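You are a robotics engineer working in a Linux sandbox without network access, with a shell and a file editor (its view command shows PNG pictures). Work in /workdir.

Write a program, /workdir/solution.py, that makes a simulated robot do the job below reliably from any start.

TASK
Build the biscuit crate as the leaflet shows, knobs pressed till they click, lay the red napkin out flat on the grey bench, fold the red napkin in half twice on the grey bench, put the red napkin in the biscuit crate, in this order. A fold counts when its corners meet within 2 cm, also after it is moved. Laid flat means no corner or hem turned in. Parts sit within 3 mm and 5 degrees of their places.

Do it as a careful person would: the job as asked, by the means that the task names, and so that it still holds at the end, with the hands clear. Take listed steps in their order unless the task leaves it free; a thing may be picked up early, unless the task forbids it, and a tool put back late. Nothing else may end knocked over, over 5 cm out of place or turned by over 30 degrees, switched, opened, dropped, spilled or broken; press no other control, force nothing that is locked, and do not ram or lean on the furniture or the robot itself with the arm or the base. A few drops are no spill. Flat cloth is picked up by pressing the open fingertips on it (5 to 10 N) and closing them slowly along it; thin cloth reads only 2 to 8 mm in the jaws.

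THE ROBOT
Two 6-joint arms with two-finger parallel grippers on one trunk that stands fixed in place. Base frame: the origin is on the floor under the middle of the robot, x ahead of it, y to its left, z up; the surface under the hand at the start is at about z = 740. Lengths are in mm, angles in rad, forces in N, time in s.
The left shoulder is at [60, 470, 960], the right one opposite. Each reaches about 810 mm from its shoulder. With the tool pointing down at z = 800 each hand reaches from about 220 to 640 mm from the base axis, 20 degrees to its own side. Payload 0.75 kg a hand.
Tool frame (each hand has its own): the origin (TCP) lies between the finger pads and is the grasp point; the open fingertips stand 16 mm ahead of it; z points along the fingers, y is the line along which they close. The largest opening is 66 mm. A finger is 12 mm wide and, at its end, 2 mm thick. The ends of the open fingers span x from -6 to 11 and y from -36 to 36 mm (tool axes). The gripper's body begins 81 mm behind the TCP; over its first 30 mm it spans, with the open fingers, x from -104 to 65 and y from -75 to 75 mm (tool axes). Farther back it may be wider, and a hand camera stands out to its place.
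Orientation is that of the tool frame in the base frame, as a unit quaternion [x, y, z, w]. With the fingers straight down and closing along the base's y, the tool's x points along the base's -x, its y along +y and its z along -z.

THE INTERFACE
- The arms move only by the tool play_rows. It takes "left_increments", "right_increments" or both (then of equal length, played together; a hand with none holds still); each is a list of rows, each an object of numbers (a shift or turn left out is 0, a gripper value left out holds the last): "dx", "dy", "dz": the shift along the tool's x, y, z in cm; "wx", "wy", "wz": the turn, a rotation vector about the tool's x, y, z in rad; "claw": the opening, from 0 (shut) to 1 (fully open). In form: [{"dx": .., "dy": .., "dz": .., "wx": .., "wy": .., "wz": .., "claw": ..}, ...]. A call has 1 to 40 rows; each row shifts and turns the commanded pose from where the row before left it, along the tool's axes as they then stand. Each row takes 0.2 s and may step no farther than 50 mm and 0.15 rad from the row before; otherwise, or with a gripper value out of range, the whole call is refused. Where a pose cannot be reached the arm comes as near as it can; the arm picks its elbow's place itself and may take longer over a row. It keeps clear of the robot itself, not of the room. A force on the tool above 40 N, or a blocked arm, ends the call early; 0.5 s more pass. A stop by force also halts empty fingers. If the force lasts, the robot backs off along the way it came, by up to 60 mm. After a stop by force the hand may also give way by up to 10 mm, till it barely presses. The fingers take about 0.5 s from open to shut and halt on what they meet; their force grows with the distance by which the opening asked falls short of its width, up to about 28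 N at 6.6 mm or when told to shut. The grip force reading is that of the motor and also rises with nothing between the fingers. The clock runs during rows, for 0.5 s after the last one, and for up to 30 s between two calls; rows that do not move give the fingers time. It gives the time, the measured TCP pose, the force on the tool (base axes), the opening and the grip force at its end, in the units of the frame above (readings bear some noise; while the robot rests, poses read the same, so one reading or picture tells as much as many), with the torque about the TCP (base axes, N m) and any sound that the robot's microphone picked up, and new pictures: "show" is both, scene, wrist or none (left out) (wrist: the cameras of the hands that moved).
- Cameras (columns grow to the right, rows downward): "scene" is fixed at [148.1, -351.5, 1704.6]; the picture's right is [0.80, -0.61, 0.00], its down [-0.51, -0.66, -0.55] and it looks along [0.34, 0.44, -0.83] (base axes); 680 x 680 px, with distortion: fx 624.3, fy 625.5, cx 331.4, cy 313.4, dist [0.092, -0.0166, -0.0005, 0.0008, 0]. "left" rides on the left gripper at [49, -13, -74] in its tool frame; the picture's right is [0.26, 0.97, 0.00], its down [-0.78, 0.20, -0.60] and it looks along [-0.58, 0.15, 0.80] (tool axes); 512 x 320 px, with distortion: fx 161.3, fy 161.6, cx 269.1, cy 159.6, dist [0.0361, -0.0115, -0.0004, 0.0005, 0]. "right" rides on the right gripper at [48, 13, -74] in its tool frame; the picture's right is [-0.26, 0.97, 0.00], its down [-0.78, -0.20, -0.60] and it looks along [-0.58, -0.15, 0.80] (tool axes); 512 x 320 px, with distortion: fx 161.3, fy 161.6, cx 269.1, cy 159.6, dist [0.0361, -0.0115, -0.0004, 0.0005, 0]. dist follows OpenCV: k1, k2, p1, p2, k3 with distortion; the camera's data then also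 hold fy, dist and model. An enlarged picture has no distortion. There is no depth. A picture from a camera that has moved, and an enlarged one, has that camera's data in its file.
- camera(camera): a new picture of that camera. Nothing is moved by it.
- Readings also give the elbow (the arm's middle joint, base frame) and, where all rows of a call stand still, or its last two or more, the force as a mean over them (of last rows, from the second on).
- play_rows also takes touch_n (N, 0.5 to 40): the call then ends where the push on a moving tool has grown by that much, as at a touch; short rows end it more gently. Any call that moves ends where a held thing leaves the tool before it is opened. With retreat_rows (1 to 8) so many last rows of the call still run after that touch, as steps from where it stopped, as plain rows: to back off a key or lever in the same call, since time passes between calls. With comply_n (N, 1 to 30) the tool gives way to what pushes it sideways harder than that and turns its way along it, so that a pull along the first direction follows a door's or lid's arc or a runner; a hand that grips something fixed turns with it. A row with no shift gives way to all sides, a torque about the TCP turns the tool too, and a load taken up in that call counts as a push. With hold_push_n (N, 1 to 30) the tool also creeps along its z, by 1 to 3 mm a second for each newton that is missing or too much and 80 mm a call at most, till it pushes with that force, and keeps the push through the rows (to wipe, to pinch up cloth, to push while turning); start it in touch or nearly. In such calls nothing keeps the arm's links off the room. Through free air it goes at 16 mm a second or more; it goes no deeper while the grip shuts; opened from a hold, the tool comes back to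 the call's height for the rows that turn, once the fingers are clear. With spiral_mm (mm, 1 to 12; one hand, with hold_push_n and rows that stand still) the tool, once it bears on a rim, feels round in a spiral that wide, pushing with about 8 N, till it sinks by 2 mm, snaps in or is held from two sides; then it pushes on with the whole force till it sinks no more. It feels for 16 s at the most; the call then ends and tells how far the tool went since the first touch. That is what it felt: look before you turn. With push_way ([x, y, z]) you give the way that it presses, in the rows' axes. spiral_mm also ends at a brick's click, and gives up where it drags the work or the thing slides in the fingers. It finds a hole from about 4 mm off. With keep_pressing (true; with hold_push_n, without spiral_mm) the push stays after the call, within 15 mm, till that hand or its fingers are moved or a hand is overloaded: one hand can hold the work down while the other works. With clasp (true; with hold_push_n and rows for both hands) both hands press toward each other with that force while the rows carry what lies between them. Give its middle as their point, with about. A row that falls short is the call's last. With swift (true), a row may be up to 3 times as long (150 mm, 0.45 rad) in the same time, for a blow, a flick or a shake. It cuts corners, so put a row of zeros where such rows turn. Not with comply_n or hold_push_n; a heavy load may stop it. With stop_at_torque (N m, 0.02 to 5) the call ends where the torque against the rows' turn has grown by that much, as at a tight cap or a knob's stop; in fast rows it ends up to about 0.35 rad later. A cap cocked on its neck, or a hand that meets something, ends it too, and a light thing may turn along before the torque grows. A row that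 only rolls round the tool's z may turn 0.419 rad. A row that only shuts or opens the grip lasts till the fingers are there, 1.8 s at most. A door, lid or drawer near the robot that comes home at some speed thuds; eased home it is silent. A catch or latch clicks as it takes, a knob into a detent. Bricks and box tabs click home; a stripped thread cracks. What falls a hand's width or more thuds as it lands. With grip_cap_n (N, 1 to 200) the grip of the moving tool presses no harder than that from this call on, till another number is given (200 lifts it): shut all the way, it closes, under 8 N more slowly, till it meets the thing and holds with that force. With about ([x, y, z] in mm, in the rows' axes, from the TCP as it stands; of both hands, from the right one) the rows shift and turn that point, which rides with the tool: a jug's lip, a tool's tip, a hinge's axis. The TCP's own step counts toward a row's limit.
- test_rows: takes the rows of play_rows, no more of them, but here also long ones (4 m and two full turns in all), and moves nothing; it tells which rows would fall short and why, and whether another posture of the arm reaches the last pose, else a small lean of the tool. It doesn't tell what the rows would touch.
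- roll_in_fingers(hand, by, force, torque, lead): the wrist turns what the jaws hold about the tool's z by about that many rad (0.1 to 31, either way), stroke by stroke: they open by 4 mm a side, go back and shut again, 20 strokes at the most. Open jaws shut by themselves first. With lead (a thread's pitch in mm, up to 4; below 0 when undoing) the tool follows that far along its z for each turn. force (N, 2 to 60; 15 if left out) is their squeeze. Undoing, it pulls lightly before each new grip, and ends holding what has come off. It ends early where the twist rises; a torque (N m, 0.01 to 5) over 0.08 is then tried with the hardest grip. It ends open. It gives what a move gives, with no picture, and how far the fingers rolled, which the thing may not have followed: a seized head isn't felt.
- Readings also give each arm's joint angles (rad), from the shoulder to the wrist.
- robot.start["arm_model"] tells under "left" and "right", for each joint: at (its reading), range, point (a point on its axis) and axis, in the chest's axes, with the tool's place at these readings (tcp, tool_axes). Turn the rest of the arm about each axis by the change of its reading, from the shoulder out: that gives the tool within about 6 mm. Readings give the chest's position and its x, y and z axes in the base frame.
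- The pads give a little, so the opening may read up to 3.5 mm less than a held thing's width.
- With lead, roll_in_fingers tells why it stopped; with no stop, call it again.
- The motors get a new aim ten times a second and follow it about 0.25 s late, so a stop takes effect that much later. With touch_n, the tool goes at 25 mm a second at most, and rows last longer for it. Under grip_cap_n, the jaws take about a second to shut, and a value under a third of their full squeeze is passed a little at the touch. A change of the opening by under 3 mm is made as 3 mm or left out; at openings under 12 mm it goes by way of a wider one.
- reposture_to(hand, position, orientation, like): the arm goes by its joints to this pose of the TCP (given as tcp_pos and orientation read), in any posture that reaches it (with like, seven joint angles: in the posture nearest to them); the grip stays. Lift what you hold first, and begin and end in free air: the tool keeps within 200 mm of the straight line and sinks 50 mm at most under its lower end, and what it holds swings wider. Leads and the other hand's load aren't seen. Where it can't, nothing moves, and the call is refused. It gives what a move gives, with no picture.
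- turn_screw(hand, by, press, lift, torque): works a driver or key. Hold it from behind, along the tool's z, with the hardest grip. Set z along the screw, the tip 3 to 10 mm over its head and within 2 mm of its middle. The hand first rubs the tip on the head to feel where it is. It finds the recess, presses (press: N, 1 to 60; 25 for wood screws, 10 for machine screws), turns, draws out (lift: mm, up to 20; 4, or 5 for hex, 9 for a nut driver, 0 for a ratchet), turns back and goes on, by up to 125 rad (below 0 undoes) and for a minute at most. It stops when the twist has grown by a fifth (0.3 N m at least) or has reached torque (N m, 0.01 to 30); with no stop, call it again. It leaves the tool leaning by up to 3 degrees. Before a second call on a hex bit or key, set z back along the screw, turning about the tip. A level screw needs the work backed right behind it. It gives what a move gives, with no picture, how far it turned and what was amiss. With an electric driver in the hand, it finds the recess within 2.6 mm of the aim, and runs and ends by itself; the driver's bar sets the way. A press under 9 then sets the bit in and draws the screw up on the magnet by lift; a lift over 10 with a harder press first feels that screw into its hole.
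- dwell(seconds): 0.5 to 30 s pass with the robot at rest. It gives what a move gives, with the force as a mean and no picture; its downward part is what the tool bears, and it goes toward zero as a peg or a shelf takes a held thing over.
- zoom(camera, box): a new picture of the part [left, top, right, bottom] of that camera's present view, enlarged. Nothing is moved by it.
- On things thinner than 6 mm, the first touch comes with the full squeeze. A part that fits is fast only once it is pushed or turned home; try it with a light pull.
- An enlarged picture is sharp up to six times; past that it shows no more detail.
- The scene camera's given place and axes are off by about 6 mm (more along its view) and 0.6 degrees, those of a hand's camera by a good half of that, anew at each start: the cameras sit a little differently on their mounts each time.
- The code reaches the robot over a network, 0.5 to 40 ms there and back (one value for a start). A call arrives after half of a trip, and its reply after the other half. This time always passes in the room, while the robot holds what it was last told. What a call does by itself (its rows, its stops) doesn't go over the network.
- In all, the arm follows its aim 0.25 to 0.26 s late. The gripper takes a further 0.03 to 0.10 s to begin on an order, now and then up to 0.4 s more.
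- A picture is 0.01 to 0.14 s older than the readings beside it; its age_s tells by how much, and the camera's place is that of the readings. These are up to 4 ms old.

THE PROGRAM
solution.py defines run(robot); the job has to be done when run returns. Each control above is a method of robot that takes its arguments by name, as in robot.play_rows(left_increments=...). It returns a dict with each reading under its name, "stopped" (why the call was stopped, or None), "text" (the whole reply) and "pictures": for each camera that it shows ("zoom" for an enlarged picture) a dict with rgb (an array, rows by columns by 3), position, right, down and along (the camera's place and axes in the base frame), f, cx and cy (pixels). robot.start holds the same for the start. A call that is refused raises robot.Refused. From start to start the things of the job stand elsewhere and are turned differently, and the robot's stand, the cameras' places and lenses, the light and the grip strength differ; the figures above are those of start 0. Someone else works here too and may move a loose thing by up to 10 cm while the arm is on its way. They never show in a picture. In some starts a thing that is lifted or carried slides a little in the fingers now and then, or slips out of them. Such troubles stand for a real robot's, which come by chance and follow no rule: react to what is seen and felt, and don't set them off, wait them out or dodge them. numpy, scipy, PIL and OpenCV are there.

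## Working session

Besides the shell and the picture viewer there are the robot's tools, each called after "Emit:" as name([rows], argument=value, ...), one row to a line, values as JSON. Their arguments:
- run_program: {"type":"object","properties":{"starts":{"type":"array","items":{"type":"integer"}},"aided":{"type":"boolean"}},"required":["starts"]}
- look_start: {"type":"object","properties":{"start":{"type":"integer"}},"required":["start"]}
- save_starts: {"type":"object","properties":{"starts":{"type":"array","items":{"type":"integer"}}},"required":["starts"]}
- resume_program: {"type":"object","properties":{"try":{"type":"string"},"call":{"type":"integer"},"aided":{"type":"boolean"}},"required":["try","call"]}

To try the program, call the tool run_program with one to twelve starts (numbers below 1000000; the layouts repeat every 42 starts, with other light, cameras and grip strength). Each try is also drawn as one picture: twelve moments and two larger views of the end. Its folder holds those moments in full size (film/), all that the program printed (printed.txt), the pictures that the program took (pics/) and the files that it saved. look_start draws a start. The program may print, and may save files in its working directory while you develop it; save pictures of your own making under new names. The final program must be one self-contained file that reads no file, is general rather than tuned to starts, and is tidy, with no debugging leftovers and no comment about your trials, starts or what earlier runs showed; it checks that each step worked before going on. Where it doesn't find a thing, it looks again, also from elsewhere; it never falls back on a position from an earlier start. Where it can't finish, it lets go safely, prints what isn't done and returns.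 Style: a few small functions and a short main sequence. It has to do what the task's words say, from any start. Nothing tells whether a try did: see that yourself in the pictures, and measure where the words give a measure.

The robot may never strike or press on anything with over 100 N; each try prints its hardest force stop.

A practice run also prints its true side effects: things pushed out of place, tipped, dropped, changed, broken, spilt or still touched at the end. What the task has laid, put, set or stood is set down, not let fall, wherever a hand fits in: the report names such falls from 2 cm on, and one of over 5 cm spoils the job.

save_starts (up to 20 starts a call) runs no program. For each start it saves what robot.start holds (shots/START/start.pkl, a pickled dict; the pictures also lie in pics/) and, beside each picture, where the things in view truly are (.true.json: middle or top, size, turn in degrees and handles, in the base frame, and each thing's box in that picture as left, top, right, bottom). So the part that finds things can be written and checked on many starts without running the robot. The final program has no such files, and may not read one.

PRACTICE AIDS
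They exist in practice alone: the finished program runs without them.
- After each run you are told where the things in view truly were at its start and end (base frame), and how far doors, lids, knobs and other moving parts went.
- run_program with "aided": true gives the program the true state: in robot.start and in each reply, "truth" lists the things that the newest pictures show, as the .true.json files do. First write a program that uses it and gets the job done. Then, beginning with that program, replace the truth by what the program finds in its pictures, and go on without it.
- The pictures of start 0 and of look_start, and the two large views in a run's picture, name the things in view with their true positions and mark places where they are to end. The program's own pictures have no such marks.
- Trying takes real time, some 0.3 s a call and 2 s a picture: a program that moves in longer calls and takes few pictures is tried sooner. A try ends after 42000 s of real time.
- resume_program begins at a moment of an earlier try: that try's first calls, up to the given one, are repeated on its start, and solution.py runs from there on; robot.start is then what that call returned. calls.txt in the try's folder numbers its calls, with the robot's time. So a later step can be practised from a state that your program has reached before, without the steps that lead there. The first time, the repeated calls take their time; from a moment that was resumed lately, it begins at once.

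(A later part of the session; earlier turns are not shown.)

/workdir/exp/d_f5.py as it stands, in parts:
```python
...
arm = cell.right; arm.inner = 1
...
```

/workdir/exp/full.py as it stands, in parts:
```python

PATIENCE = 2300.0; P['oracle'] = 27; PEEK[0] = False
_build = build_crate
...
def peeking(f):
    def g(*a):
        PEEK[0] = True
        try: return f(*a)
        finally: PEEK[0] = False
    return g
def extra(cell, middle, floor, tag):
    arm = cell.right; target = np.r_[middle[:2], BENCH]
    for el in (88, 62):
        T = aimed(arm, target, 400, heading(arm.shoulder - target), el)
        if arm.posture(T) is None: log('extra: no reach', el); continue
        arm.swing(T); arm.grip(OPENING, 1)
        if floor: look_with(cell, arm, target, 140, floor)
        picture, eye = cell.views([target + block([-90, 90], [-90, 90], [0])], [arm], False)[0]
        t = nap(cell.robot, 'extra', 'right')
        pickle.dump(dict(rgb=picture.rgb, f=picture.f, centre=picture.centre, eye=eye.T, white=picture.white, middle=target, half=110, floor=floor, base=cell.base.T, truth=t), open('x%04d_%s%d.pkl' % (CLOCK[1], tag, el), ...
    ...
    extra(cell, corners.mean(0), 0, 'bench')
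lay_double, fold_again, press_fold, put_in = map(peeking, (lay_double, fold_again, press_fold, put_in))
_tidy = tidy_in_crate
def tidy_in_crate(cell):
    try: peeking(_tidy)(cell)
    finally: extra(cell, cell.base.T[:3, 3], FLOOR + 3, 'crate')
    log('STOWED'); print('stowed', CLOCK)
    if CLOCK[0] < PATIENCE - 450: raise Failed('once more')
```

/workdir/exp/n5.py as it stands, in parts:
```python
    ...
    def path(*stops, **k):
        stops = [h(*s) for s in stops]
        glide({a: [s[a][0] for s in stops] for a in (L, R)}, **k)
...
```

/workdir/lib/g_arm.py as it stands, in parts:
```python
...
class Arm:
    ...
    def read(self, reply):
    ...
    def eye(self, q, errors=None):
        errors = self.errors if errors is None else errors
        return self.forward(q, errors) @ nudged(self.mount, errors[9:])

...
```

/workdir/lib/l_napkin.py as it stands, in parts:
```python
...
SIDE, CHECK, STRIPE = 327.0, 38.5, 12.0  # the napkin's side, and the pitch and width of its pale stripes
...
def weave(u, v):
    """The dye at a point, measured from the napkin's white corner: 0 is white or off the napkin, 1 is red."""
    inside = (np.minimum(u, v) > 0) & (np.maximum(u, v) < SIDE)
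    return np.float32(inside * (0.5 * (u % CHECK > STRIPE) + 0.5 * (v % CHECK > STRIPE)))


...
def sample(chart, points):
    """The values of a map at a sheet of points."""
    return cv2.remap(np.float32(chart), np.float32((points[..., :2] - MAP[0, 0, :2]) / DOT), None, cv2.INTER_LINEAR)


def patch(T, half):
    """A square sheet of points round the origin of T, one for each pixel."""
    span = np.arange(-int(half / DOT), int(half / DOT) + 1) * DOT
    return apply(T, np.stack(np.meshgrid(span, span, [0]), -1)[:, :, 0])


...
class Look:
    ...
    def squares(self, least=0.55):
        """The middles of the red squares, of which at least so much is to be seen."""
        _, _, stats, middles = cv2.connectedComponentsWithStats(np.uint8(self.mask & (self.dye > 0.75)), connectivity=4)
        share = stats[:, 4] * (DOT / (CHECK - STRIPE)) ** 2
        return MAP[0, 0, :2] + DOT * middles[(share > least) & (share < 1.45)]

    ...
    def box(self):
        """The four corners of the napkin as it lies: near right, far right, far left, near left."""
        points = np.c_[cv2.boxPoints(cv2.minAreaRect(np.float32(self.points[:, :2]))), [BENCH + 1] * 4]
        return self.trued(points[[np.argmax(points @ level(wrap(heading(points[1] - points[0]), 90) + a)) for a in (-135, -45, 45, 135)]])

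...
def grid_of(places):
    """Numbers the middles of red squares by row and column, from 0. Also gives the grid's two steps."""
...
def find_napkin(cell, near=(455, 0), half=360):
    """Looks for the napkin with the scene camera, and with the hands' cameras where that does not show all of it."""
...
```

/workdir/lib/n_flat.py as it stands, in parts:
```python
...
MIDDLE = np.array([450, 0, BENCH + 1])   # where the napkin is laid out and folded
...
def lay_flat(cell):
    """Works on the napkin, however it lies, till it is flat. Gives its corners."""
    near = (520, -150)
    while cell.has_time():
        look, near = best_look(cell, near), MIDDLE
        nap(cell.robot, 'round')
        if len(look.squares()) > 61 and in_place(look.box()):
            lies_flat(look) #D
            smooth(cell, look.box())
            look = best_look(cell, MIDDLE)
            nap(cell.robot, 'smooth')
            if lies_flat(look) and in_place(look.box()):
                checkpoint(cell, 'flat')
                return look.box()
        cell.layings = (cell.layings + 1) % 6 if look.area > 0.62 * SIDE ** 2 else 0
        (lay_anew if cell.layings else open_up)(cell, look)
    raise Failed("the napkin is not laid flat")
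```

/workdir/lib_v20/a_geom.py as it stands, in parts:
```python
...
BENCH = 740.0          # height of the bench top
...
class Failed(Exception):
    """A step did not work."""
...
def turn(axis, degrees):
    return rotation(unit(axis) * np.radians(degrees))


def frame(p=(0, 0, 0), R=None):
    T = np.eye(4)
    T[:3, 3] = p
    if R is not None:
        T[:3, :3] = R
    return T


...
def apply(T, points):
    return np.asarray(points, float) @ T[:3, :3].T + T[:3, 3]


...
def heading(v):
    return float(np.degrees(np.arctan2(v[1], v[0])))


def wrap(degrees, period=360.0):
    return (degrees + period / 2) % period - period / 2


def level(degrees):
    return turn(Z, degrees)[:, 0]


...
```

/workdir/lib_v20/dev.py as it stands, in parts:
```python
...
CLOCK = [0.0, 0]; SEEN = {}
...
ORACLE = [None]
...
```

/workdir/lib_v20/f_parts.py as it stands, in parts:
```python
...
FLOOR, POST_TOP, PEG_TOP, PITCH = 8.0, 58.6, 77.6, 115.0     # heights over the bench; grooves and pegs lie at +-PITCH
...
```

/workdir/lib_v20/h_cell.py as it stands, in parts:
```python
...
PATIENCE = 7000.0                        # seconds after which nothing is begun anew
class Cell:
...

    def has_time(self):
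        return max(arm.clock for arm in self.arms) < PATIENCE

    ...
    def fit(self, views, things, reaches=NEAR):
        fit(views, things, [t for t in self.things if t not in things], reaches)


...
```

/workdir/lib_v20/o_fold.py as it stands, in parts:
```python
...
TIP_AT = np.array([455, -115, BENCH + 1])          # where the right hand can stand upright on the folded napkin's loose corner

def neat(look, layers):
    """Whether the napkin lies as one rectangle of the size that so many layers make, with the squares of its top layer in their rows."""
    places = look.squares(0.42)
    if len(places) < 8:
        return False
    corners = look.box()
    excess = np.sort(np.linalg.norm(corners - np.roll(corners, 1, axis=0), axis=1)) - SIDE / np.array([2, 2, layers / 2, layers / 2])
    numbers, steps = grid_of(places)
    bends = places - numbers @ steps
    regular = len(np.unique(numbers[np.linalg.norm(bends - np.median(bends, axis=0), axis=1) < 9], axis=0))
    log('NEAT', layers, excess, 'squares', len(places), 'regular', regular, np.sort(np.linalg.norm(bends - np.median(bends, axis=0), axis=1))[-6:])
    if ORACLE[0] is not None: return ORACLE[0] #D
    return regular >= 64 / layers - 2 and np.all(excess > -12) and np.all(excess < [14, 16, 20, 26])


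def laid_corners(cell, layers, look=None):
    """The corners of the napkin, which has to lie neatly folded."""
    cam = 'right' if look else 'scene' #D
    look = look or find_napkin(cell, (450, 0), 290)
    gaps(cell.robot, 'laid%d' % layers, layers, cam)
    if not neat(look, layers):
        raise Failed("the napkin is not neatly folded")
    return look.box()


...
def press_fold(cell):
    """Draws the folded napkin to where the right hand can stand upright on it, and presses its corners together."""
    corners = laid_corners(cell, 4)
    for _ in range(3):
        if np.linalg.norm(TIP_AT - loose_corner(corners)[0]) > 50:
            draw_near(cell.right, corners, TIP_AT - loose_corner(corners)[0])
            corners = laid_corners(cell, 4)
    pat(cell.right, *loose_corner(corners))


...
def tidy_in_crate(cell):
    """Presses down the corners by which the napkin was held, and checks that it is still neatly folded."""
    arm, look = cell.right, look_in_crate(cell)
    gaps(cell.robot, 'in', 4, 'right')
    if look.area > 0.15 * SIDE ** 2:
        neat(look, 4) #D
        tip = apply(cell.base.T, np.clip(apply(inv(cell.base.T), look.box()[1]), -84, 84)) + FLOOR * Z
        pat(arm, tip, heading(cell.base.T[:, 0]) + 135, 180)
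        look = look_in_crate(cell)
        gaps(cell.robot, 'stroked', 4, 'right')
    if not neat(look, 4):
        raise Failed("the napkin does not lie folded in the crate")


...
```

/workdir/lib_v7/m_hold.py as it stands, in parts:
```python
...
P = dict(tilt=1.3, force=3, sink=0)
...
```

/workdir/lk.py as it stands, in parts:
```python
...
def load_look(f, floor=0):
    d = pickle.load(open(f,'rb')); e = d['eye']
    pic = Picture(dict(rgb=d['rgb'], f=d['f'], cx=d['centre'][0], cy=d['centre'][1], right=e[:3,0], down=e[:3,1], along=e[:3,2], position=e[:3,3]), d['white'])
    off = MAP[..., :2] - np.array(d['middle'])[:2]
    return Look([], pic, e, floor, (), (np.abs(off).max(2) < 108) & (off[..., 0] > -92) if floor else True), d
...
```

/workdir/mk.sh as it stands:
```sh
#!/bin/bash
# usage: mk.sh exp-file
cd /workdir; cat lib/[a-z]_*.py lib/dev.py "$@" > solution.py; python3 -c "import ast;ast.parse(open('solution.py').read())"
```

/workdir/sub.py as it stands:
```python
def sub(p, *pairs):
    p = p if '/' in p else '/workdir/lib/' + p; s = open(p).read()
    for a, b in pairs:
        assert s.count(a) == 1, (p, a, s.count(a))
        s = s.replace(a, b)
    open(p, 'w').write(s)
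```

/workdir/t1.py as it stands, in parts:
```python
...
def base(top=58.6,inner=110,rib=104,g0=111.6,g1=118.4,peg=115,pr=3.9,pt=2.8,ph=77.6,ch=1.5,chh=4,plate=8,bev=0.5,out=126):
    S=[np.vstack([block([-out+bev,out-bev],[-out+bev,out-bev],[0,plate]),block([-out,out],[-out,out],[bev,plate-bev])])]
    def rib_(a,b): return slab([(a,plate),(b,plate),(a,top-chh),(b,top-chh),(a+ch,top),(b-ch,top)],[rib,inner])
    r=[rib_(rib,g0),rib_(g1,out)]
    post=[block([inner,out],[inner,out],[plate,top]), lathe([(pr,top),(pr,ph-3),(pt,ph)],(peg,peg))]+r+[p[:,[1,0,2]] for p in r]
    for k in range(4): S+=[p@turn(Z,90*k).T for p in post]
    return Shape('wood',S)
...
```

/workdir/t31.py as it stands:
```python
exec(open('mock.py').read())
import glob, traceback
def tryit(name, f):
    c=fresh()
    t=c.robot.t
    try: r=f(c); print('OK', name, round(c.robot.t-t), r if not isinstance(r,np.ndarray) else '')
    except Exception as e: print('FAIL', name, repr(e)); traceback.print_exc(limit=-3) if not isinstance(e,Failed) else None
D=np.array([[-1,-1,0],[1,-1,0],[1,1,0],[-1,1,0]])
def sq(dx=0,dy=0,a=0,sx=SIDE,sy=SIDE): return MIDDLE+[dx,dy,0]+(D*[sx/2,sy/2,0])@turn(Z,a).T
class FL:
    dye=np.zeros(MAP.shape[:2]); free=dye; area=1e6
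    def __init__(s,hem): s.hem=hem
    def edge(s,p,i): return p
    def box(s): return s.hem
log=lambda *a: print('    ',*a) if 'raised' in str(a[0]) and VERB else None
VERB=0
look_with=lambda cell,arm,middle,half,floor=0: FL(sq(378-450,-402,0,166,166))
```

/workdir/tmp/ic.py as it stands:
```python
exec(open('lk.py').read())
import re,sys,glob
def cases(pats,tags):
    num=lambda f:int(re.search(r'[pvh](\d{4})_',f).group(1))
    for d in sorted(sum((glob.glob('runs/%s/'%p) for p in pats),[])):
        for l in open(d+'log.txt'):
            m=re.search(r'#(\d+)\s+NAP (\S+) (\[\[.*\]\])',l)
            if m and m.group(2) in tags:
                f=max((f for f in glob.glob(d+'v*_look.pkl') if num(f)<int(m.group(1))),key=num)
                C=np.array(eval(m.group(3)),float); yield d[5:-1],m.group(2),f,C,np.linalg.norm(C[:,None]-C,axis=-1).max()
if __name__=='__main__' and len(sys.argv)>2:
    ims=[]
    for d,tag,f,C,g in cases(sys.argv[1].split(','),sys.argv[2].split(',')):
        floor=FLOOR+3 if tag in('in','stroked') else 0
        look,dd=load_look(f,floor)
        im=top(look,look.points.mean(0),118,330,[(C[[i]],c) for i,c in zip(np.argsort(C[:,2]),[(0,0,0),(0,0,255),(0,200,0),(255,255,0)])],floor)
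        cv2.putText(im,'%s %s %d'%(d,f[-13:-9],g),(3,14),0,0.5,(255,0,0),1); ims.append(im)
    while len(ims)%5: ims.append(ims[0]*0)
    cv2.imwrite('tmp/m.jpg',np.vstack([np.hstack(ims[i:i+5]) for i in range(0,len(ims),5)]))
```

View /workdir/tmp/m.jpg

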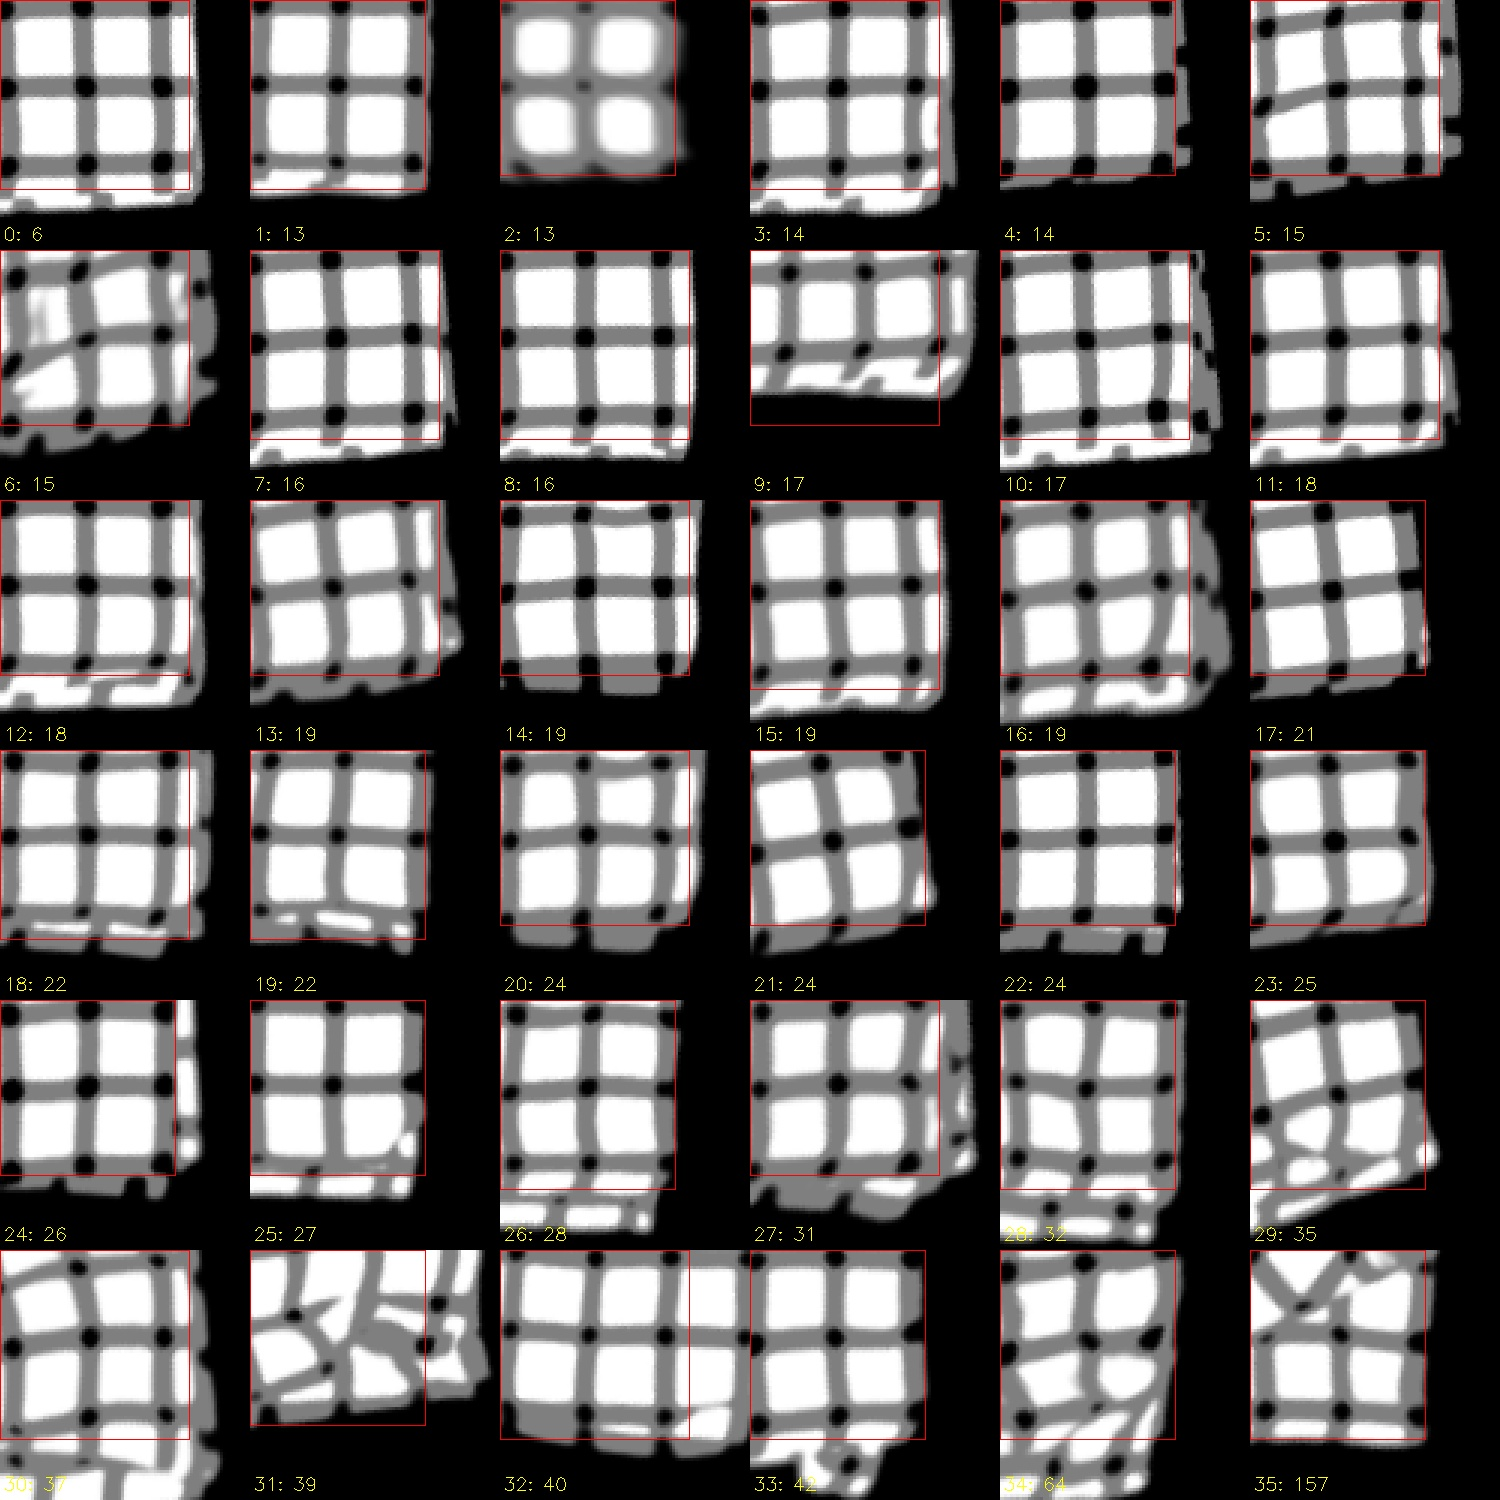

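```bash
cd /workdir; cat tmp/f2.py; python3 tmp/f2.py 165
```

```text
import re,numpy as np,sys,glob
np.set_printoptions(precision=0,suppress=True,linewidth=200)
for d in sorted(glob.glob('runs/%s_*/'%sys.argv[1])):
    L=open(d+'log.txt').read().split('\n')
    for i,l in enumerate(L):
        if 'NAP apex' in l:
            a=max(j for j in range(i) if 'NAP laid2' in L[j]); b=min([j for j in range(i,len(L)) if 'NAP out' in L[j]],default=i)
            get=lambda l: np.array(eval(re.search(r'(\[\[.*\]\])',l).group(1)),float)
            C=get(L[a]); near=np.argsort(C[:,0])[:2]; far=np.argsort(C[:,0])[2:]
            E=get(L[b]); order=list(far[np.argsort(C[far,2],kind='stable')])+list(near[np.argsort(-C[near,2],kind='stable')])
            print('==',d,L[a][:11])
            for l in L[a:b+1]:
                if 'NAP' in l: print('  ',l.split('NAP')[1].split()[0].ljust(8), get(l)[order].astype(int).tolist(), l.split()[-1])
                elif re.search('far edge|SCOOPED|edges|straddle|JAM|STOP',l): print('     ',re.sub(r'array|np.float64|\s+',' ',l[10:])[:170])
== runs/165_start48/ 1802 #1170 
   laid2    [[623, -94, 741], [630, -90, 741], [288, -81, 741], [296, -83, 741]] 748.00
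       edges ( ([290.9, 64.9, 741. ]), -1.912212955036984) ( ([286.8, -32.3, 741. ]), -1.912212955036984) [291.4 64.9 741. ] [286.3 -32.3 741. ]
       straddle [0.7 0.4 0.1 1.5] [ 0.9 0.3 -0.1 1.1]
       STOP play_rows stopped in row 15 (right hand): the held thing left the tool; the commanded pose is now the measured one
       STOP play_rows stopped in row 6 (left hand): the held thing left the tool; the commanded pose is now the measured one
       SCOOPED 48 [4.3, 3.1] [2.3, 3.1] [32.2, 4.5]
   scooped  [[609, -93, 741], [617, -89, 741], [322, -60, 788], [321, -65, 781]] 795.00
   apex     [[613, -92, 741], [620, -88, 741], [529, -66, 812], [528, -71, 804]] 822.00
       far edge [631.2 54.5 741. ] [613.7 55.1 741. ]
       far edge [632. -44.8 741. ] [616.5 -44.3 741. ]
   down     [[615, -94, 741], [621, -90, 741], [559, -69, 774], [560, -72, 767]] 787.00
   out      [[621, -97, 741], [627, -93, 741], [646, -87, 741], [614, -86, 759]] 760.00
== runs/165_start48/ 2416 #1496 
   laid2    [[625, -85, 741], [619, -83, 742], [289, -80, 748], [290, -81, 741]] 748.00
       edges ( ([285.7, 66.9, 741. ]), -0.8289185353776376) ( ([285.9, -34.6, 741. ]), -0.8289185353776376) [287.2 66.9 741. ] [285.4 -34.6 741. ]
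       straddle [0.7 0.6 0. 1.4] [0.9 0.4 0.3 1.4]
       STOP play_rows stopped in row 15 (right hand): the held thing left the tool; the commanded pose is now the measured one
       SCOOPED 48 [2.7, 3.5] [2.7, 3.5] [28.0, 8.1]
   scooped  [[614, -81, 741], [608, -79, 742], [322, -78, 775], [324, -73, 762]] 780.00
   apex     [[614, -81, 741], [608, -79, 742], [522, -81, 793], [525, -74, 781]] 807.00
       far edge [626.2 61.5 741. ] [611.7 61.7 741. ]
       far edge [624.4 -39. 741. ] [612.9 -38.8 741. ]
   down     [[615, -82, 741], [609, -80, 742], [561, -81, 753], [567, -73, 745]] 775.00
   out      [[619, -83, 741], [614, -82, 742], [632, -79, 741], [612, -83, 753]] 763.00
== runs/165_start50/ 1580 #1072 
   laid2    [[628, -84, 744], [620, -94, 750], [297, -84, 747], [287, -83, 741]] 753.00
       edges ( ([290. , 65.8, 741. ]), -1.6366857216588477) ( ([286.4, -41.5, 741. ]), -1.6366857216588477) [288.5 65.9 741. ] [285.9 -41.4 741. ]
       straddle [0.6 0.5 0.1 1.3] [0.3 0.5 0.1 1.2]
       STOP play_rows stopped in row 5 (right hand): the held thing left the tool; the commanded pose is now the measured one
       JAM left 7.20
       SCOOPED 48 [3.9, 3.9] [4.2, 4.2] [7.5, 7.6]
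   scooped  [[614, -85, 744], [608, -95, 749], [305, -75, 776], [314, -81, 760]] 782.00
   apex     [[614, -85, 744], [608, -95, 749], [517, -79, 793], [529, -84, 776]] 810.00
       far edge [623.6 52.2 741. ] [610.1 52.6 741. ]
       far edge [630.1 -47.2 741. ] [614.6 -46.8 741. ]
   down     [[615, -85, 744], [609, -95, 749], [549, -77, 758], [562, -84, 744]] 777.00
   out      [[615, -85, 743], [609, -96, 747], [615, -89, 744], [613, -88, 751]] 755.00
== runs/165_start53/ 1429 #987  
   laid2    [[616, -90, 744], [626, -92, 746], [286, -85, 743], [291, -86, 741]] 748.00
       edges ( ([288.6, 65.1, 741. ]), -0.8495537516422689) ( ([286.9, -35.8, 741. ]), -0.8495537516422689) [289.1 65.1 741. ] [286.4 -35.8 741. ]
       straddle [ 2.4 0.3 -0.3 0.8] [0.9 0.4 0. 1.2]
       STOP play_rows stopped in row 5 (right hand): the held thing left the tool; the commanded pose is now the measured one
       SCOOPED 48 [3.0, 2.2] [2.8, 2.2] [14.1, 32.7]
   scooped  [[602, -85, 743], [613, -86, 746], [312, -76, 769], [320, -74, 771]] 788.00
   apex     [[601, -85, 743], [613, -86, 746], [517, -79, 787], [525, -77, 790]] 814.00
       far edge [626.4 60.6 741. ] [611.9 60.8 741. ]
       far edge [626.8 -41.3 741. ] [611.3 -41.1 741. ]
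   down     [[603, -86, 743], [614, -87, 746], [553, -78, 748], [559, -77, 753]] 781.00
   out      [[621, -81, 743], [632, -79, 746], [618, -87, 751], [599, -79, 757]] 770.00
== runs/165_start53/ 1955 #1285 
   laid2    [[622, -93, 745], [626, -94, 745], [290, -91, 748], [296, -90, 741]] 750.00
       edges ( ([285.6, 59.9, 741. ]), -0.4944112395326795) ( ([286.3, -38.3, 741. ]), -0.4944112395326795) [286.1 59.9 741. ] [286.8 -38.3 741. ]
       straddle [ 2.4 0.2 -0.3 0.9] [ 0.9 0.5 -0. 1.3]
       JAM left 8.50
       JAM right 8.50
       SCOOPED 48 [4.8, 3.8] [4.8, 3.8] [6.8, 7.1]
   scooped  [[607, -90, 745], [613, -90, 745], [320, -88, 768], [319, -83, 755]] 784.00
   apex     [[607, -90, 745], [613, -90, 745], [522, -91, 791], [520, -84, 778]] 813.00
       far edge [626.4 59. 741. ] [611.9 59.1 741. ]
       far edge [624. -43.2 741. ] [611.5 -43.1 741. ]
   down     [[608, -90, 745], [613, -90, 745], [557, -88, 752], [560, -84, 745]] 782.00
   out      [[608, -91, 744], [614, -90, 744], [615, -92, 752], [589, -96, 756]] 762.00
== runs/165_start57/ 1245 #924  
   laid2    [[617, -99, 741], [618, -98, 741], [287, -85, 752], [282, -87, 741]] 752.00
       edges ( ([287.3, 64.2, 741. ]), -1.5093640966646977) ( ([287.4, -33.5, 741. ]), -1.5093640966646977) [288.8 64.2 741. ] [287.9 -33.5 741. ]
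       straddle [ 0.7 0.5 -0.1 1.4] [1.2 0.9 0.2 1.7]
       STOP play_rows stopped in row 15 (right hand): the force on the tool passed its limit at 48 N (the readings are from after the stop); the commanded pose is now the m
       STOP play_rows stopped in row 2 (right hand): the held thing left the tool; the commanded pose is now the measured one
       SCOOPED 48 [4.0, 4.8] [4.0, 5.5] [6.7, 8.6]
   scooped  [[600, -99, 741], [601, -97, 741], [285, -73, 775], [298, -82, 759]] 781.00
   apex     [[599, -99, 741], [600, -97, 742], [505, -85, 793], [524, -90, 780]] 809.00
       far edge [626. 55.3 741. ] [607.5 55.8 741. ]
       far edge [625.1 -42.4 741. ] [605.6 -41.9 741. ]
   down     [[599, -100, 741], [599, -98, 742], [541, -88, 756], [558, -90, 749]] 778.00
   out      [[598, -102, 741], [598, -100, 742], [608, -94, 742], [598, -95, 757]] 760.00
== runs/165_start57/ 1872 #1303 
   laid2    [[617, -100, 743], [616, -97, 744], [288, -91, 749], [284, -91, 747]] 749.00
       edges ( ([290.5, 58.5, 741. ]), -0.9519763274144533) ( ([288.3, -37.7, 741. ]), -0.9519763274144533) [292. 58.4 741. ] [286.8 -37.7 741. ]
       straddle [ 0.7 0.7 -0.1 1.4] [1.3 0.7 0.3 1.7]
       JAM right 8.80
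       SCOOPED 48 [3.5, 6.2] [3.3, 5.1] [4.4, 7.3]
   scooped  [[601, -101, 743], [599, -99, 744], [302, -78, 768], [304, -79, 762]] 784.00
   apex     [[601, -102, 743], [599, -99, 744], [503, -87, 791], [506, -88, 785]] 812.00
       far edge [628.8 54.8 741. ] [617.3 55. 741. ]
       far edge [625.6 -45.3 741. ] [609.1 -45. 741. ]
   down     [[601, -104, 743], [599, -101, 744], [539, -86, 752], [541, -75, 747]] 778.00
   out      [[601, -104, 742], [599, -101, 743], [607, -101, 744], [596, -98, 758]] 761.00
== runs/165_start60/ 1207 #853  
   laid2    [[616, -97, 752], [618, -95, 753], [294, -90, 742], [287, -91, 741]] 753.00
       edges ( ([288.9, 61.7, 741. ]), -1.5722719001409056) ( ([286.3, -39.1, 741. ]), -1.5722719001409056) [288.4 61.7 741. ] [285.8 -39.1 741. ]
       straddle [0.8 0.6 0.4 1.6] [0.7 0.4 0.1 1.2]
       JAM left 10.30
       JAM right 8.20
       SCOOPED 48 [9.3, 4.8] [4.2, 4.4] [7.6, 6.6]
   scooped  [[601, -96, 752], [600, -97, 752], [319, -76, 783], [315, -83, 765]] 796.00
   apex     [[601, -96, 752], [600, -97, 752], [517, -83, 803], [518, -91, 784]] 816.00
       far edge [629.2 52.9 741. ] [610.7 53.4 741. ]
       far edge [624.6 -48.9 741. ] [607.1 -48.4 741. ]
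   down     [[602, -96, 752], [600, -97, 752], [548, -85, 766], [554, -91, 747]] 782.00
   out      [[605, -98, 747], [602, -99, 746], [620, -89, 755], [602, -94, 763]] 763.00
== runs/165_start60/ 2225 #1418 
   laid2    [[629, -86, 741], [618, -95, 742], [287, -86, 746], [295, -91, 743]] 758.00
       edges ( ([288.3, 59. , 741. ]), -1.1882602701928318) ( ([285.7, -38.7, 741. ]), -1.1882602701928318) [287.8 59. 741. ] [284.2 -38.7 741. ]
       straddle [ 1. 0.5 -0. 1.3] [ 0.7 0.4 -0.1 1. ]
       STOP play_rows stopped in row 15 (right hand): the held thing left the tool; the commanded pose is now the measured one
       STOP play_rows stopped in row 1 (left hand): the force on the tool passed its limit at 51 N (the readings are from after the stop); the commanded pose is now the mea
       SCOOPED 48 [5.5, 2.5] [4.2, 2.3] [6.1, 26.1]
   scooped  [[618, -86, 741], [607, -96, 741], [316, -79, 773], [303, -69, 752]] 787.00
   apex     [[618, -86, 741], [607, -96, 742], [528, -82, 791], [520, -69, 769]] 814.00
       far edge [628. 49.9 741. ] [614.5 50.2 741. ]
       far edge [629.5 -43.8 741. ] [616. -43.5 741. ]
   down     [[618, -86, 741], [606, -95, 743], [567, -82, 755], [552, -65, 744]] 783.00
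   out      [[618, -86, 741], [609, -96, 741], [636, -89, 741], [605, -92, 766]] 766.00
== runs/165_start64/ 1500 #1024 
   laid2    [[615, -95, 741], [627, -95, 741], [283, -70, 742], [296, -91, 741]] 757.00
       edges ( ([285.2, 64.6, 741. ]), -1.2183948021835795) ( ([282.9, -39.4, 741. ]), -1.2183948021835795) [286.7 64.5 741. ] [283.4 -39.4 741. ]
       straddle [-0.1 1. -0.1 1.4] [0.2 0.9 0.4 1.9]
       STOP play_rows stopped in row 15 (left hand): the force on the tool passed its limit at 49 N (the readings are from after the stop); the commanded pose is now the me
       JAM left 10.80
       JAM right 9.10
       SCOOPED 48 [11.5, 8.8] [13.6, 8.8] [8.6, 17.9]
   scooped  [[599, -95, 741], [608, -95, 741], [309, -64, 768], [301, -75, 767]] 784.00
   apex     [[599, -95, 741], [608, -95, 741], [529, -70, 788], [520, -80, 785]] 804.00
       far edge [626.2 54.8 741. ] [610.7 55.1 741. ]
       far edge [626.9 -44.2 741. ] [608.4 -43.8 741. ]
   down     [[600, -95, 741], [609, -94, 742], [559, -69, 751], [552, -79, 747]] 771.00
   out      [[600, -96, 741], [609, -95, 741], [602, -81, 752], [608, -90, 755]] 755.00
== runs/165_start64/ 2390 #1529 
   laid2    [[621, -93, 741], [613, -90, 753], [289, -83, 742], [288, -87, 741]] 753.00
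       edges ( ([283.7, 59.9, 741. ]), -0.6603538342582654) ( ([284.5, -39.5, 741. ]), -0.6603538342582654) [283.2 59.9 741. ] [286. -39.5 741. ]
       straddle [-0.1 0.7 -0.2 1.3] [0.5 0.4 0.1 1.4]
       STOP play_rows stopped in row 5 (right hand): the held thing left the tool; the commanded pose is now the measured one
       SCOOPED 48 [3.8, 2.8] [4.2, 2.8] [7.0, 1.6]
   scooped  [[609, -91, 741], [600, -88, 753], [320, -67, 791], [302, -70, 771]] 801.00
   apex     [[609, -91, 741], [600, -88, 753], [522, -70, 813], [505, -76, 791]] 824.00
       far edge [623.6 55.4 741. ] [609.1 55.6 741. ]
       far edge [622.4 -42.9 741. ] [607.9 -42.7 741. ]
   down     [[609, -91, 741], [600, -89, 753], [555, -68, 777], [544, -76, 752]] 789.00
   out      [[607, -96, 741], [600, -93, 752], [626, -77, 745], [604, -85, 750]] 760.00
== runs/165_start66/ 1168 #863  
   laid2    [[619, -95, 741], [618, -95, 742], [283, -85, 741], [284, -87, 741]] 747.00
       edges ( ([285.7, 57.5, 741. ]), -1.01746291123423) ( ([285.6, -39.8, 741. ]), -1.01746291123423) [287.2 57.5 741. ] [287.1 -39.8 741. ]
       straddle [0.5 0.9 0. 1.5] [ 0.4 0.5 -0.1 1.2]
       STOP play_rows stopped in row 15 (right hand): the held thing left the tool; the commanded pose is now the measured one
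       SCOOPED 48 [3.2, 3.8] [3.1, 3.6] [13.9, 7.6]
   scooped  [[606, -86, 741], [605, -86, 742], [325, -73, 792], [306, -64, 776]] 792.00
   apex     [[604, -87, 741], [603, -87, 742], [524, -80, 813], [504, -70, 794]] 813.00
       far edge [626.2 53. 741. ] [609.8 53.3 741. ]
       far edge [625.1 -47.3 741. ] [608.6 -47. 741. ]
   down     [[601, -89, 741], [601, -89, 742], [555, -84, 775], [540, -74, 754]] 776.00
   out      [[602, -89, 741], [601, -89, 742], [613, -80, 743], [608, -81, 751]] 768.00
== runs/165_start66/ 2165 #1406 
   laid2    [[623, -93, 741], [610, -94, 744], [282, -67, 743], [290, -83, 741]] 763.00
       edges ( ([297. , 72.1, 741. ]), -2.5510959486633413) ( ([287.7, -30.1, 741. ]), -2.5510959486633413) [294.5 72.2 741. ] [285.2 -30. 741. ]
       straddle [ 0.6 0.3 -0.3 0.9] [0.3 0.4 0.1 1.3]
       SCOOPED 48 [2.3, 2.9] [2.3, 2.6] [1.5, 14.2]
   scooped  [[609, -91, 741], [596, -91, 744], [320, -41, 804], [297, -59, 762]] 804.00
   apex     [[609, -91, 741], [596, -91, 744], [524, -57, 828], [501, -59, 781]] 828.00
       far edge [628.9 57.3 741. ] [617.4 57.8 741. ]
       far edge [632.5 -45.5 741. ] [615. -44.7 741. ]
   down     [[609, -93, 741], [596, -93, 744], [554, -63, 791], [534, -51, 750]] 791.00
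   out      [[608, -93, 741], [597, -94, 742], [627, -88, 741], [571, -101, 769]] 769.00
== runs/165_start72/ 1354 #952  
   laid2    [[625, -90, 741], [628, -86, 748], [290, -86, 741], [294, -91, 741]] 748.00
       edges ( ([285.8, 59. , 741. ]), -0.08475700846110831) ( ([287.6, -38. , 741. ]), -0.08475700846110831) [287.3 59. 741. ] [290.1 -38. 741. ]
       straddle [ 0.9 0.4 -0.1 1.1] [ 1.3 0.9 -0.1 1.5]
       JAM left 9.00
       JAM right 9.20
       SCOOPED 48 [9.8, 9.5] [3.5, 9.2] [5.1, 17.6]
   scooped  [[615, -88, 741], [617, -84, 748], [308, -63, 756], [316, -74, 789]] 789.00
   apex     [[614, -88, 741], [616, -85, 748], [513, -73, 773], [510, -79, 799]] 814.00
       far edge [624.3 60. 741. ] [613.8 60. 741. ]
       far edge [625.1 -40. 741. ] [615.6 -40. 741. ]
   down     [[614, -89, 741], [616, -87, 747], [548, -77, 745], [551, -83, 762]] 782.00
   out      [[614, -89, 741], [616, -87, 744], [604, -91, 757], [610, -91, 756]] 762.00
== runs/165_start72/ 2157 #1409 
   laid2    [[620, -92, 746], [622, -90, 746], [296, -80, 758], [287, -84, 741]] 758.00
       edges ( ([285.6, 64.2, 741. ]), -0.9110024494654186) ( ([286.3, -32.6, 741. ]), -0.9110024494654186) [286.1 64.2 741. ] [287.8 -32.6 741. ]
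       straddle [0.7 0.6 0.2 1.5] [ 1.5 0.6 -0.3 1.3]
       STOP play_rows stopped in row 5 (right hand): the held thing left the tool; the commanded pose is now the measured one
       SCOOPED 48 [2.8, 4.8] [2.8, 5.0] [14.2, 10.4]
   scooped  [[605, -84, 746], [606, -82, 747], [324, -54, 783], [296, -63, 756]] 791.00
   apex     [[605, -84, 746], [606, -82, 746], [531, -61, 800], [513, -75, 772]] 813.00
       far edge [626. 61.3 741. ] [604.5 61.6 741. ]
       far edge [626.6 -40.5 741. ] [608.1 -40.2 741. ]
   down     [[605, -84, 747], [606, -82, 748], [561, -62, 765], [539, -72, 744]] 781.00
   out      [[606, -85, 741], [606, -83, 742], [596, -69, 743], [601, -79, 764]] 764.00
== runs/165_start79/ 1453 #1066 
   laid2    [[616, -94, 741], [622, -94, 741], [284, -81, 741], [289, -87, 741]] 748.00
       edges ( ([291.3, 60.9, 741. ]), -1.5793014785175516) ( ([286.8, -37.3, 741. ]), -1.5793014785175516) [292.8 60.8 741. ] [288.3 -37.3 741. ]
       straddle [1.8 0.3 0.1 1.2] [ 1.1 0.5 -0. 1.1]
       STOP play_rows stopped in row 15 (left hand): the held thing left the tool; the commanded pose is now the measured one
       JAM right 10.90
       SCOOPED 48 [2.7, 10.9] [2.7, 13.3] [29.0, 8.1]
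   scooped  [[605, -88, 741], [612, -89, 741], [297, -67, 742], [317, -84, 776]] 783.00
   apex     [[605, -88, 741], [612, -89, 741], [436, -18, 741], [514, -87, 795]] 809.00
       far edge [629.2 51.5 741. ] [616.7 51.9 741. ]
       far edge [624.8 -46.6 741. ] [613.3 -46.3 741. ]
   down     [[605, -89, 741], [612, -89, 741], [459, -20, 748], [548, -83, 772]] 777.00
   out      [[605, -89, 741], [612, -89, 742], [468, -26, 746], [607, -100, 746]] 773.00
== runs/165_start79/ 1973 #1357 
   laid2    [[628, -88, 741], [616, -87, 742], [286, -78, 745], [295, -92, 741]] 753.00
       edges ( ([290.5, 54.9, 741. ]), 0.5748123018834511) ( ([288.2, -42.6, 741. ]), 0.5748123018834511) [293. 54.9 741. ] [286.7 -42.6 741. ]
       straddle [1.9 0.4 0. 1.1] [ 0.9 0.6 -0.1 1.3]
       STOP play_rows stopped in row 5 (right hand): the held thing left the tool; the commanded pose is now the measured one
       STOP play_rows stopped in row 6 (right hand): the held thing left the tool; the commanded pose is now the measured one
       SCOOPED 48 [2.7, 3.5] [2.3, 2.3] [1.4, 32.9]
   scooped  [[619, -83, 741], [604, -82, 742], [321, -68, 783], [304, -77, 755]] 788.00
   apex     [[619, -83, 741], [604, -82, 742], [531, -69, 802], [507, -58, 773]] 814.00
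       far edge [625.5 60.2 741. ] [615. 60.1 741. ]
       far edge [630.3 -41.2 741. ] [617.8 -41.3 741. ]
   down     [[620, -83, 741], [606, -83, 742], [559, -70, 764], [554, -70, 765]] 780.00
   out      [[618, -84, 741], [605, -85, 742], [641, -64, 749], [610, -89, 756]] 764.00
```

```bash
cd /workdir; cat > tmp/e.py <<'EOF'
import sys; sys.path.insert(0,'/workdir')
from sub import sub
sub('o_fold.py', ('''def neat(look, layers):
    """Whether the napkin lies as one rectangle of the size that so many layers make, with the squares of its top layer in their rows."""
    places = look.squares(0.42)
    if len(places) < 8:
        return False
    corners = look.box()
    excess = np.sort(np.linalg.norm(corners - np.roll(corners, 1, axis=0), axis=1)) - SIDE / np.array([2, 2, layers / 2, layers / 2])
    numbers, steps = grid_of(places)
    bends = places - numbers @ steps
    regular = len(np.unique(numbers[np.linalg.norm(bends - np.median(bends, axis=0), axis=1) < 9], axis=0))
    log('NEAT', layers, excess, 'squares', len(places), 'regular', regular, np.sort(np.linalg.norm(bends - np.median(bends, axis=0), axis=1))[-6:])
    if ORACLE[0] is not None: return ORACLE[0] #D
    return regular >= 64 / layers - 2 and np.all(excess > -12) and np.all(excess < [14, 16, 20, 26])
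''', '''def in_rows(places):
    """Those middles of red squares that stand in rows and columns with the others."""
    if len(places) < 8:
        return places[:0]
    numbers, steps = grid_of(places)
    bends = places - numbers @ steps
    return places[np.linalg.norm(bends - np.median(bends, axis=0), axis=1) < 9]


def neat(look, layers):
    """Whether the napkin lies as one rectangle of the size that so many layers make, with the squares of its top layer in their rows."""
    log('NEAT', layers, 'regular', len(in_rows(look.squares(0.42))), 'whole', len(in_rows(look.squares(0.7))))
    if len(in_rows(look.squares(0.42))) < 64 / layers - 2:
        return False
    corners = look.box()
    excess = np.sort(np.linalg.norm(corners - np.roll(corners, 1, axis=0), axis=1)) - SIDE / np.array([2, 2, layers / 2, layers / 2])
    log('   excess', excess)
    return np.all(excess > -12) and np.all(excess < [14, 16, 20, 26])


def corners_meet(look, squares, leeway):
    """Whether the twice folded napkin shows so many whole squares and its top layer's corner at the far right,
    with no other layer standing out beyond that by more than a leeway (to the right, and ahead)."""
    places, local, fits = in_rows(look.squares(0.7)), patch(np.eye(4), 62), []
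    if len(places) < squares:
        return False
    turned = wrap(heading(grid_of(places)[1][0]), 90)
    last, inside = np.r_[places[np.argmax(places @ level(turned - 45)[:2])], BENCH], -local[..., :2].min(-1)
    for twist, cut in itertools.product(range(-12, 13, 3), itertools.product((0, 1), repeat=2)):    # a hem is pale, or cuts through red squares
        dye = sample(look.dye, apply(frame(last, turn(Z, turned - 90 + twist)), local))
        beyond = local[..., :2] - (CHECK + STRIPE) / 2 - np.multiply(cut, SIDE % CHECK - STRIPE)
        pattern = cv2.GaussianBlur(weave(*np.moveaxis(np.where(cut, SIDE + beyond, -beyond), -1, 0)), (0, 0), 1)
        differs = np.sqrt(np.mean((dye - pattern)[(beyond.max(-1) < 0) & (inside < 20)] ** 2)) - 0.01 * sum(cut)
        fits.append((differs, np.percentile(beyond[(dye > 0.25) & (inside < 5)], 99.5, axis=0)))
    differs, reach = min(fits, key=lambda fit: fit[0])
    log('   CORNER differs', float(differs), 'reach', reach)
    return differs < 0.2 and np.all(reach < leeway)
'''), ('''    corners = laid_corners(cell, 4)
    for _ in range(3):
        if np.linalg.norm(TIP_AT''', '''    look = find_napkin(cell, MIDDLE, 290)
    corners = laid_corners(cell, 4, look)
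    if not corners_meet(look, 12, (19, 19)):
        raise Failed("the napkin's corners do not meet")
    for _ in range(3):
        if np.linalg.norm(TIP_AT'''), ('''    cam = 'right' if look else 'scene' #D
''', '''    cam = 'right' if look and look.eye[2, 3] < 1500 else 'scene' #D
'''), ('''    if not neat(look, 4):
        raise Failed("the napkin does not lie folded in the crate")''', '''    corners_meet(look, 8, 0) #D
    if not (neat(look, 4) and corners_meet(look, 16, (7, 11))):
        raise Failed("the napkin is not seen to lie neatly folded in the crate")'''))
sub('h_cell.py', ('''    def has_time(self):
        return max(arm.clock for arm in self.arms) < PATIENCE''', '''    def has_time(self, overtime=0.0):
        return max(arm.clock for arm in self.arms) < PATIENCE + overtime'''))
sub('n_flat.py', ('while cell.has_time():', 'while cell.has_time(0.1 * PATIENCE):'))
s=open('exp/full.py').read()
a=s.index('def extra('); b=s.index('lay_double, fold_again')
s=s[:a]+s[b:]
s=s.replace("PATIENCE = 2300.0; P['oracle'] = 27;","PATIENCE = 2400.0;").replace('''    try: peeking(_tidy)(cell)
    finally: extra(cell, cell.base.T[:3, 3], FLOOR + 3, 'crate')
''','''    peeking(_tidy)(cell)
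''').replace("if CLOCK[0] < PATIENCE - 450:","if CLOCK[0] < PATIENCE - 300 and 'truth' in cell.robot.start:")
open('exp/full.py','w').write(s)
EOF
python3 tmp/e.py; cat exp/full.py; cat exp/d_f5.py; cat > tmp/v2.py <<'EOF'
import sys; sys.path.insert(0,'/workdir'); sys.argv=sys.argv[:1]
exec(open('tmp/ic.py').read())
log=lambda *a:None
rows=[]
for d,tag,f,C,g in cases('158_*,159_*,16[0-5]_*'.split(','),['in','stroked']):
    look,dd=load_look(f,FLOOR+3); rows.append((round(g),tag[:2],bool(neat(look,4) and corners_meet(look,16,(7,11)))))
print(sorted(rows))
EOF
python3 tmp/v2.py; grep -n "has_time" lib/*.py
```

```text
PATIENCE = 2400.0; PEEK[0] = False
_build = build_crate
def build_crate(cell):
    try: _build(cell)
    except (Failed, cell.robot.Refused) as e:
        log('BUILD FAILED', e); print('BUILD FAILED', e); free_hands(cell)
def peeking(f):
    def g(*a):
        PEEK[0] = True
        try: return f(*a)
        finally: PEEK[0] = False
    return g
lay_double, fold_again, press_fold, put_in = map(peeking, (lay_double, fold_again, press_fold, put_in))
_tidy = tidy_in_crate
def tidy_in_crate(cell):
    peeking(_tidy)(cell)
    log('STOWED'); print('stowed', CLOCK)
    if CLOCK[0] < PATIENCE - 300 and 'truth' in cell.robot.start: raise Failed('once more')
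PEEK[0] = True
arm = cell.right; arm.inner = 1
take_by_faces(cell, np.array(P.get('tip', [367., -610, 741])))
gaps(cell.robot, 'hang')
inward = lambda: heading(cell.base.T[:, 0]) + P.get('way', 135)
route = lambda *stops: {arm: [holding(arm, cell.base.T[:3, 3] + along * level(inward()) + (FLOOR + up) * Z, inward()) for along, up in stops]}
if P.get('flip'): arm.inner = -1
if P.get('trace'): watch_from(cell, 100)
glide(route((70, 337), (85, 232)), 14, 3)

for stops in P['lay']:
    glide(route(*stops), 8, 2)
    if P.get('trace'): trace(cell, 'way')
gaps(cell.robot, 'laid', cam='right')
peek([arm], 'laid', 70)
roll_out([arm], inward() + 180, *P['roll'], 180)
look = look_in_crate(cell)
gaps(cell.robot, 'in', 4, 'right'); neat(look, 4)
if P.get('pat', 1):
    tip = apply(cell.base.T, np.clip(apply(inv(cell.base.T), look.box()[1]), -84, 84)) + FLOOR * Z
    arm.inner = 1
    pat(arm, tip, heading(cell.base.T[:, 0]) + 135, 180)
    look = look_in_crate(cell); neat(look, 4)
[(7, 'in', True), (10, 'in', True), (12, 'st', True), (13, 'st', True), (16, 'in', False), (16, 'in', True), (16, 'st', True), (17, 'in', True), (18, 'in', True), (19, 'st', False), (19, 'st', True), (20, 'in', False), (20, 'in', True), (20, 'st', False), (20, 'st', False), (21, 'in', True), (22, 'st', False), (22, 'st', False), (23, 'in', False), (23, 'in', False), (24, 'st', False), (25, 'in', False), (26, 'st', False), (28, 'in', False), (28, 'in', False), (30, 'in', False), (33, 'in', False), (36, 'in', False), (37, 'st', False), (38, 'in', False), (43, 'in', False), (46, 'st', False), (225, 'in', False), (228, 'st', False)]
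lib/h_cell.py:28:    def has_time(self, overtime=0.0):
lib/n_flat.py:220:    while cell.has_time(0.1 * PATIENCE):
lib/p_main.py:34:            if attempt == tries - 1 or not cell.has_time():
```

```bash
cd /workdir; python3 t41.py 2>&1 | tail -5; ./mk.sh exp/full.py; cp -r lib lib_v21; python3 -m pyflakes solution.py 2>/dev/null | head
```

```text
OK ('over', 1) 69 [1]
OK ('over', 2) 68 [1]
OK ('over', 3) 68 [1]
OK ('over', 4) 68 [1]
OK ('over', 5) 68 [1]
```

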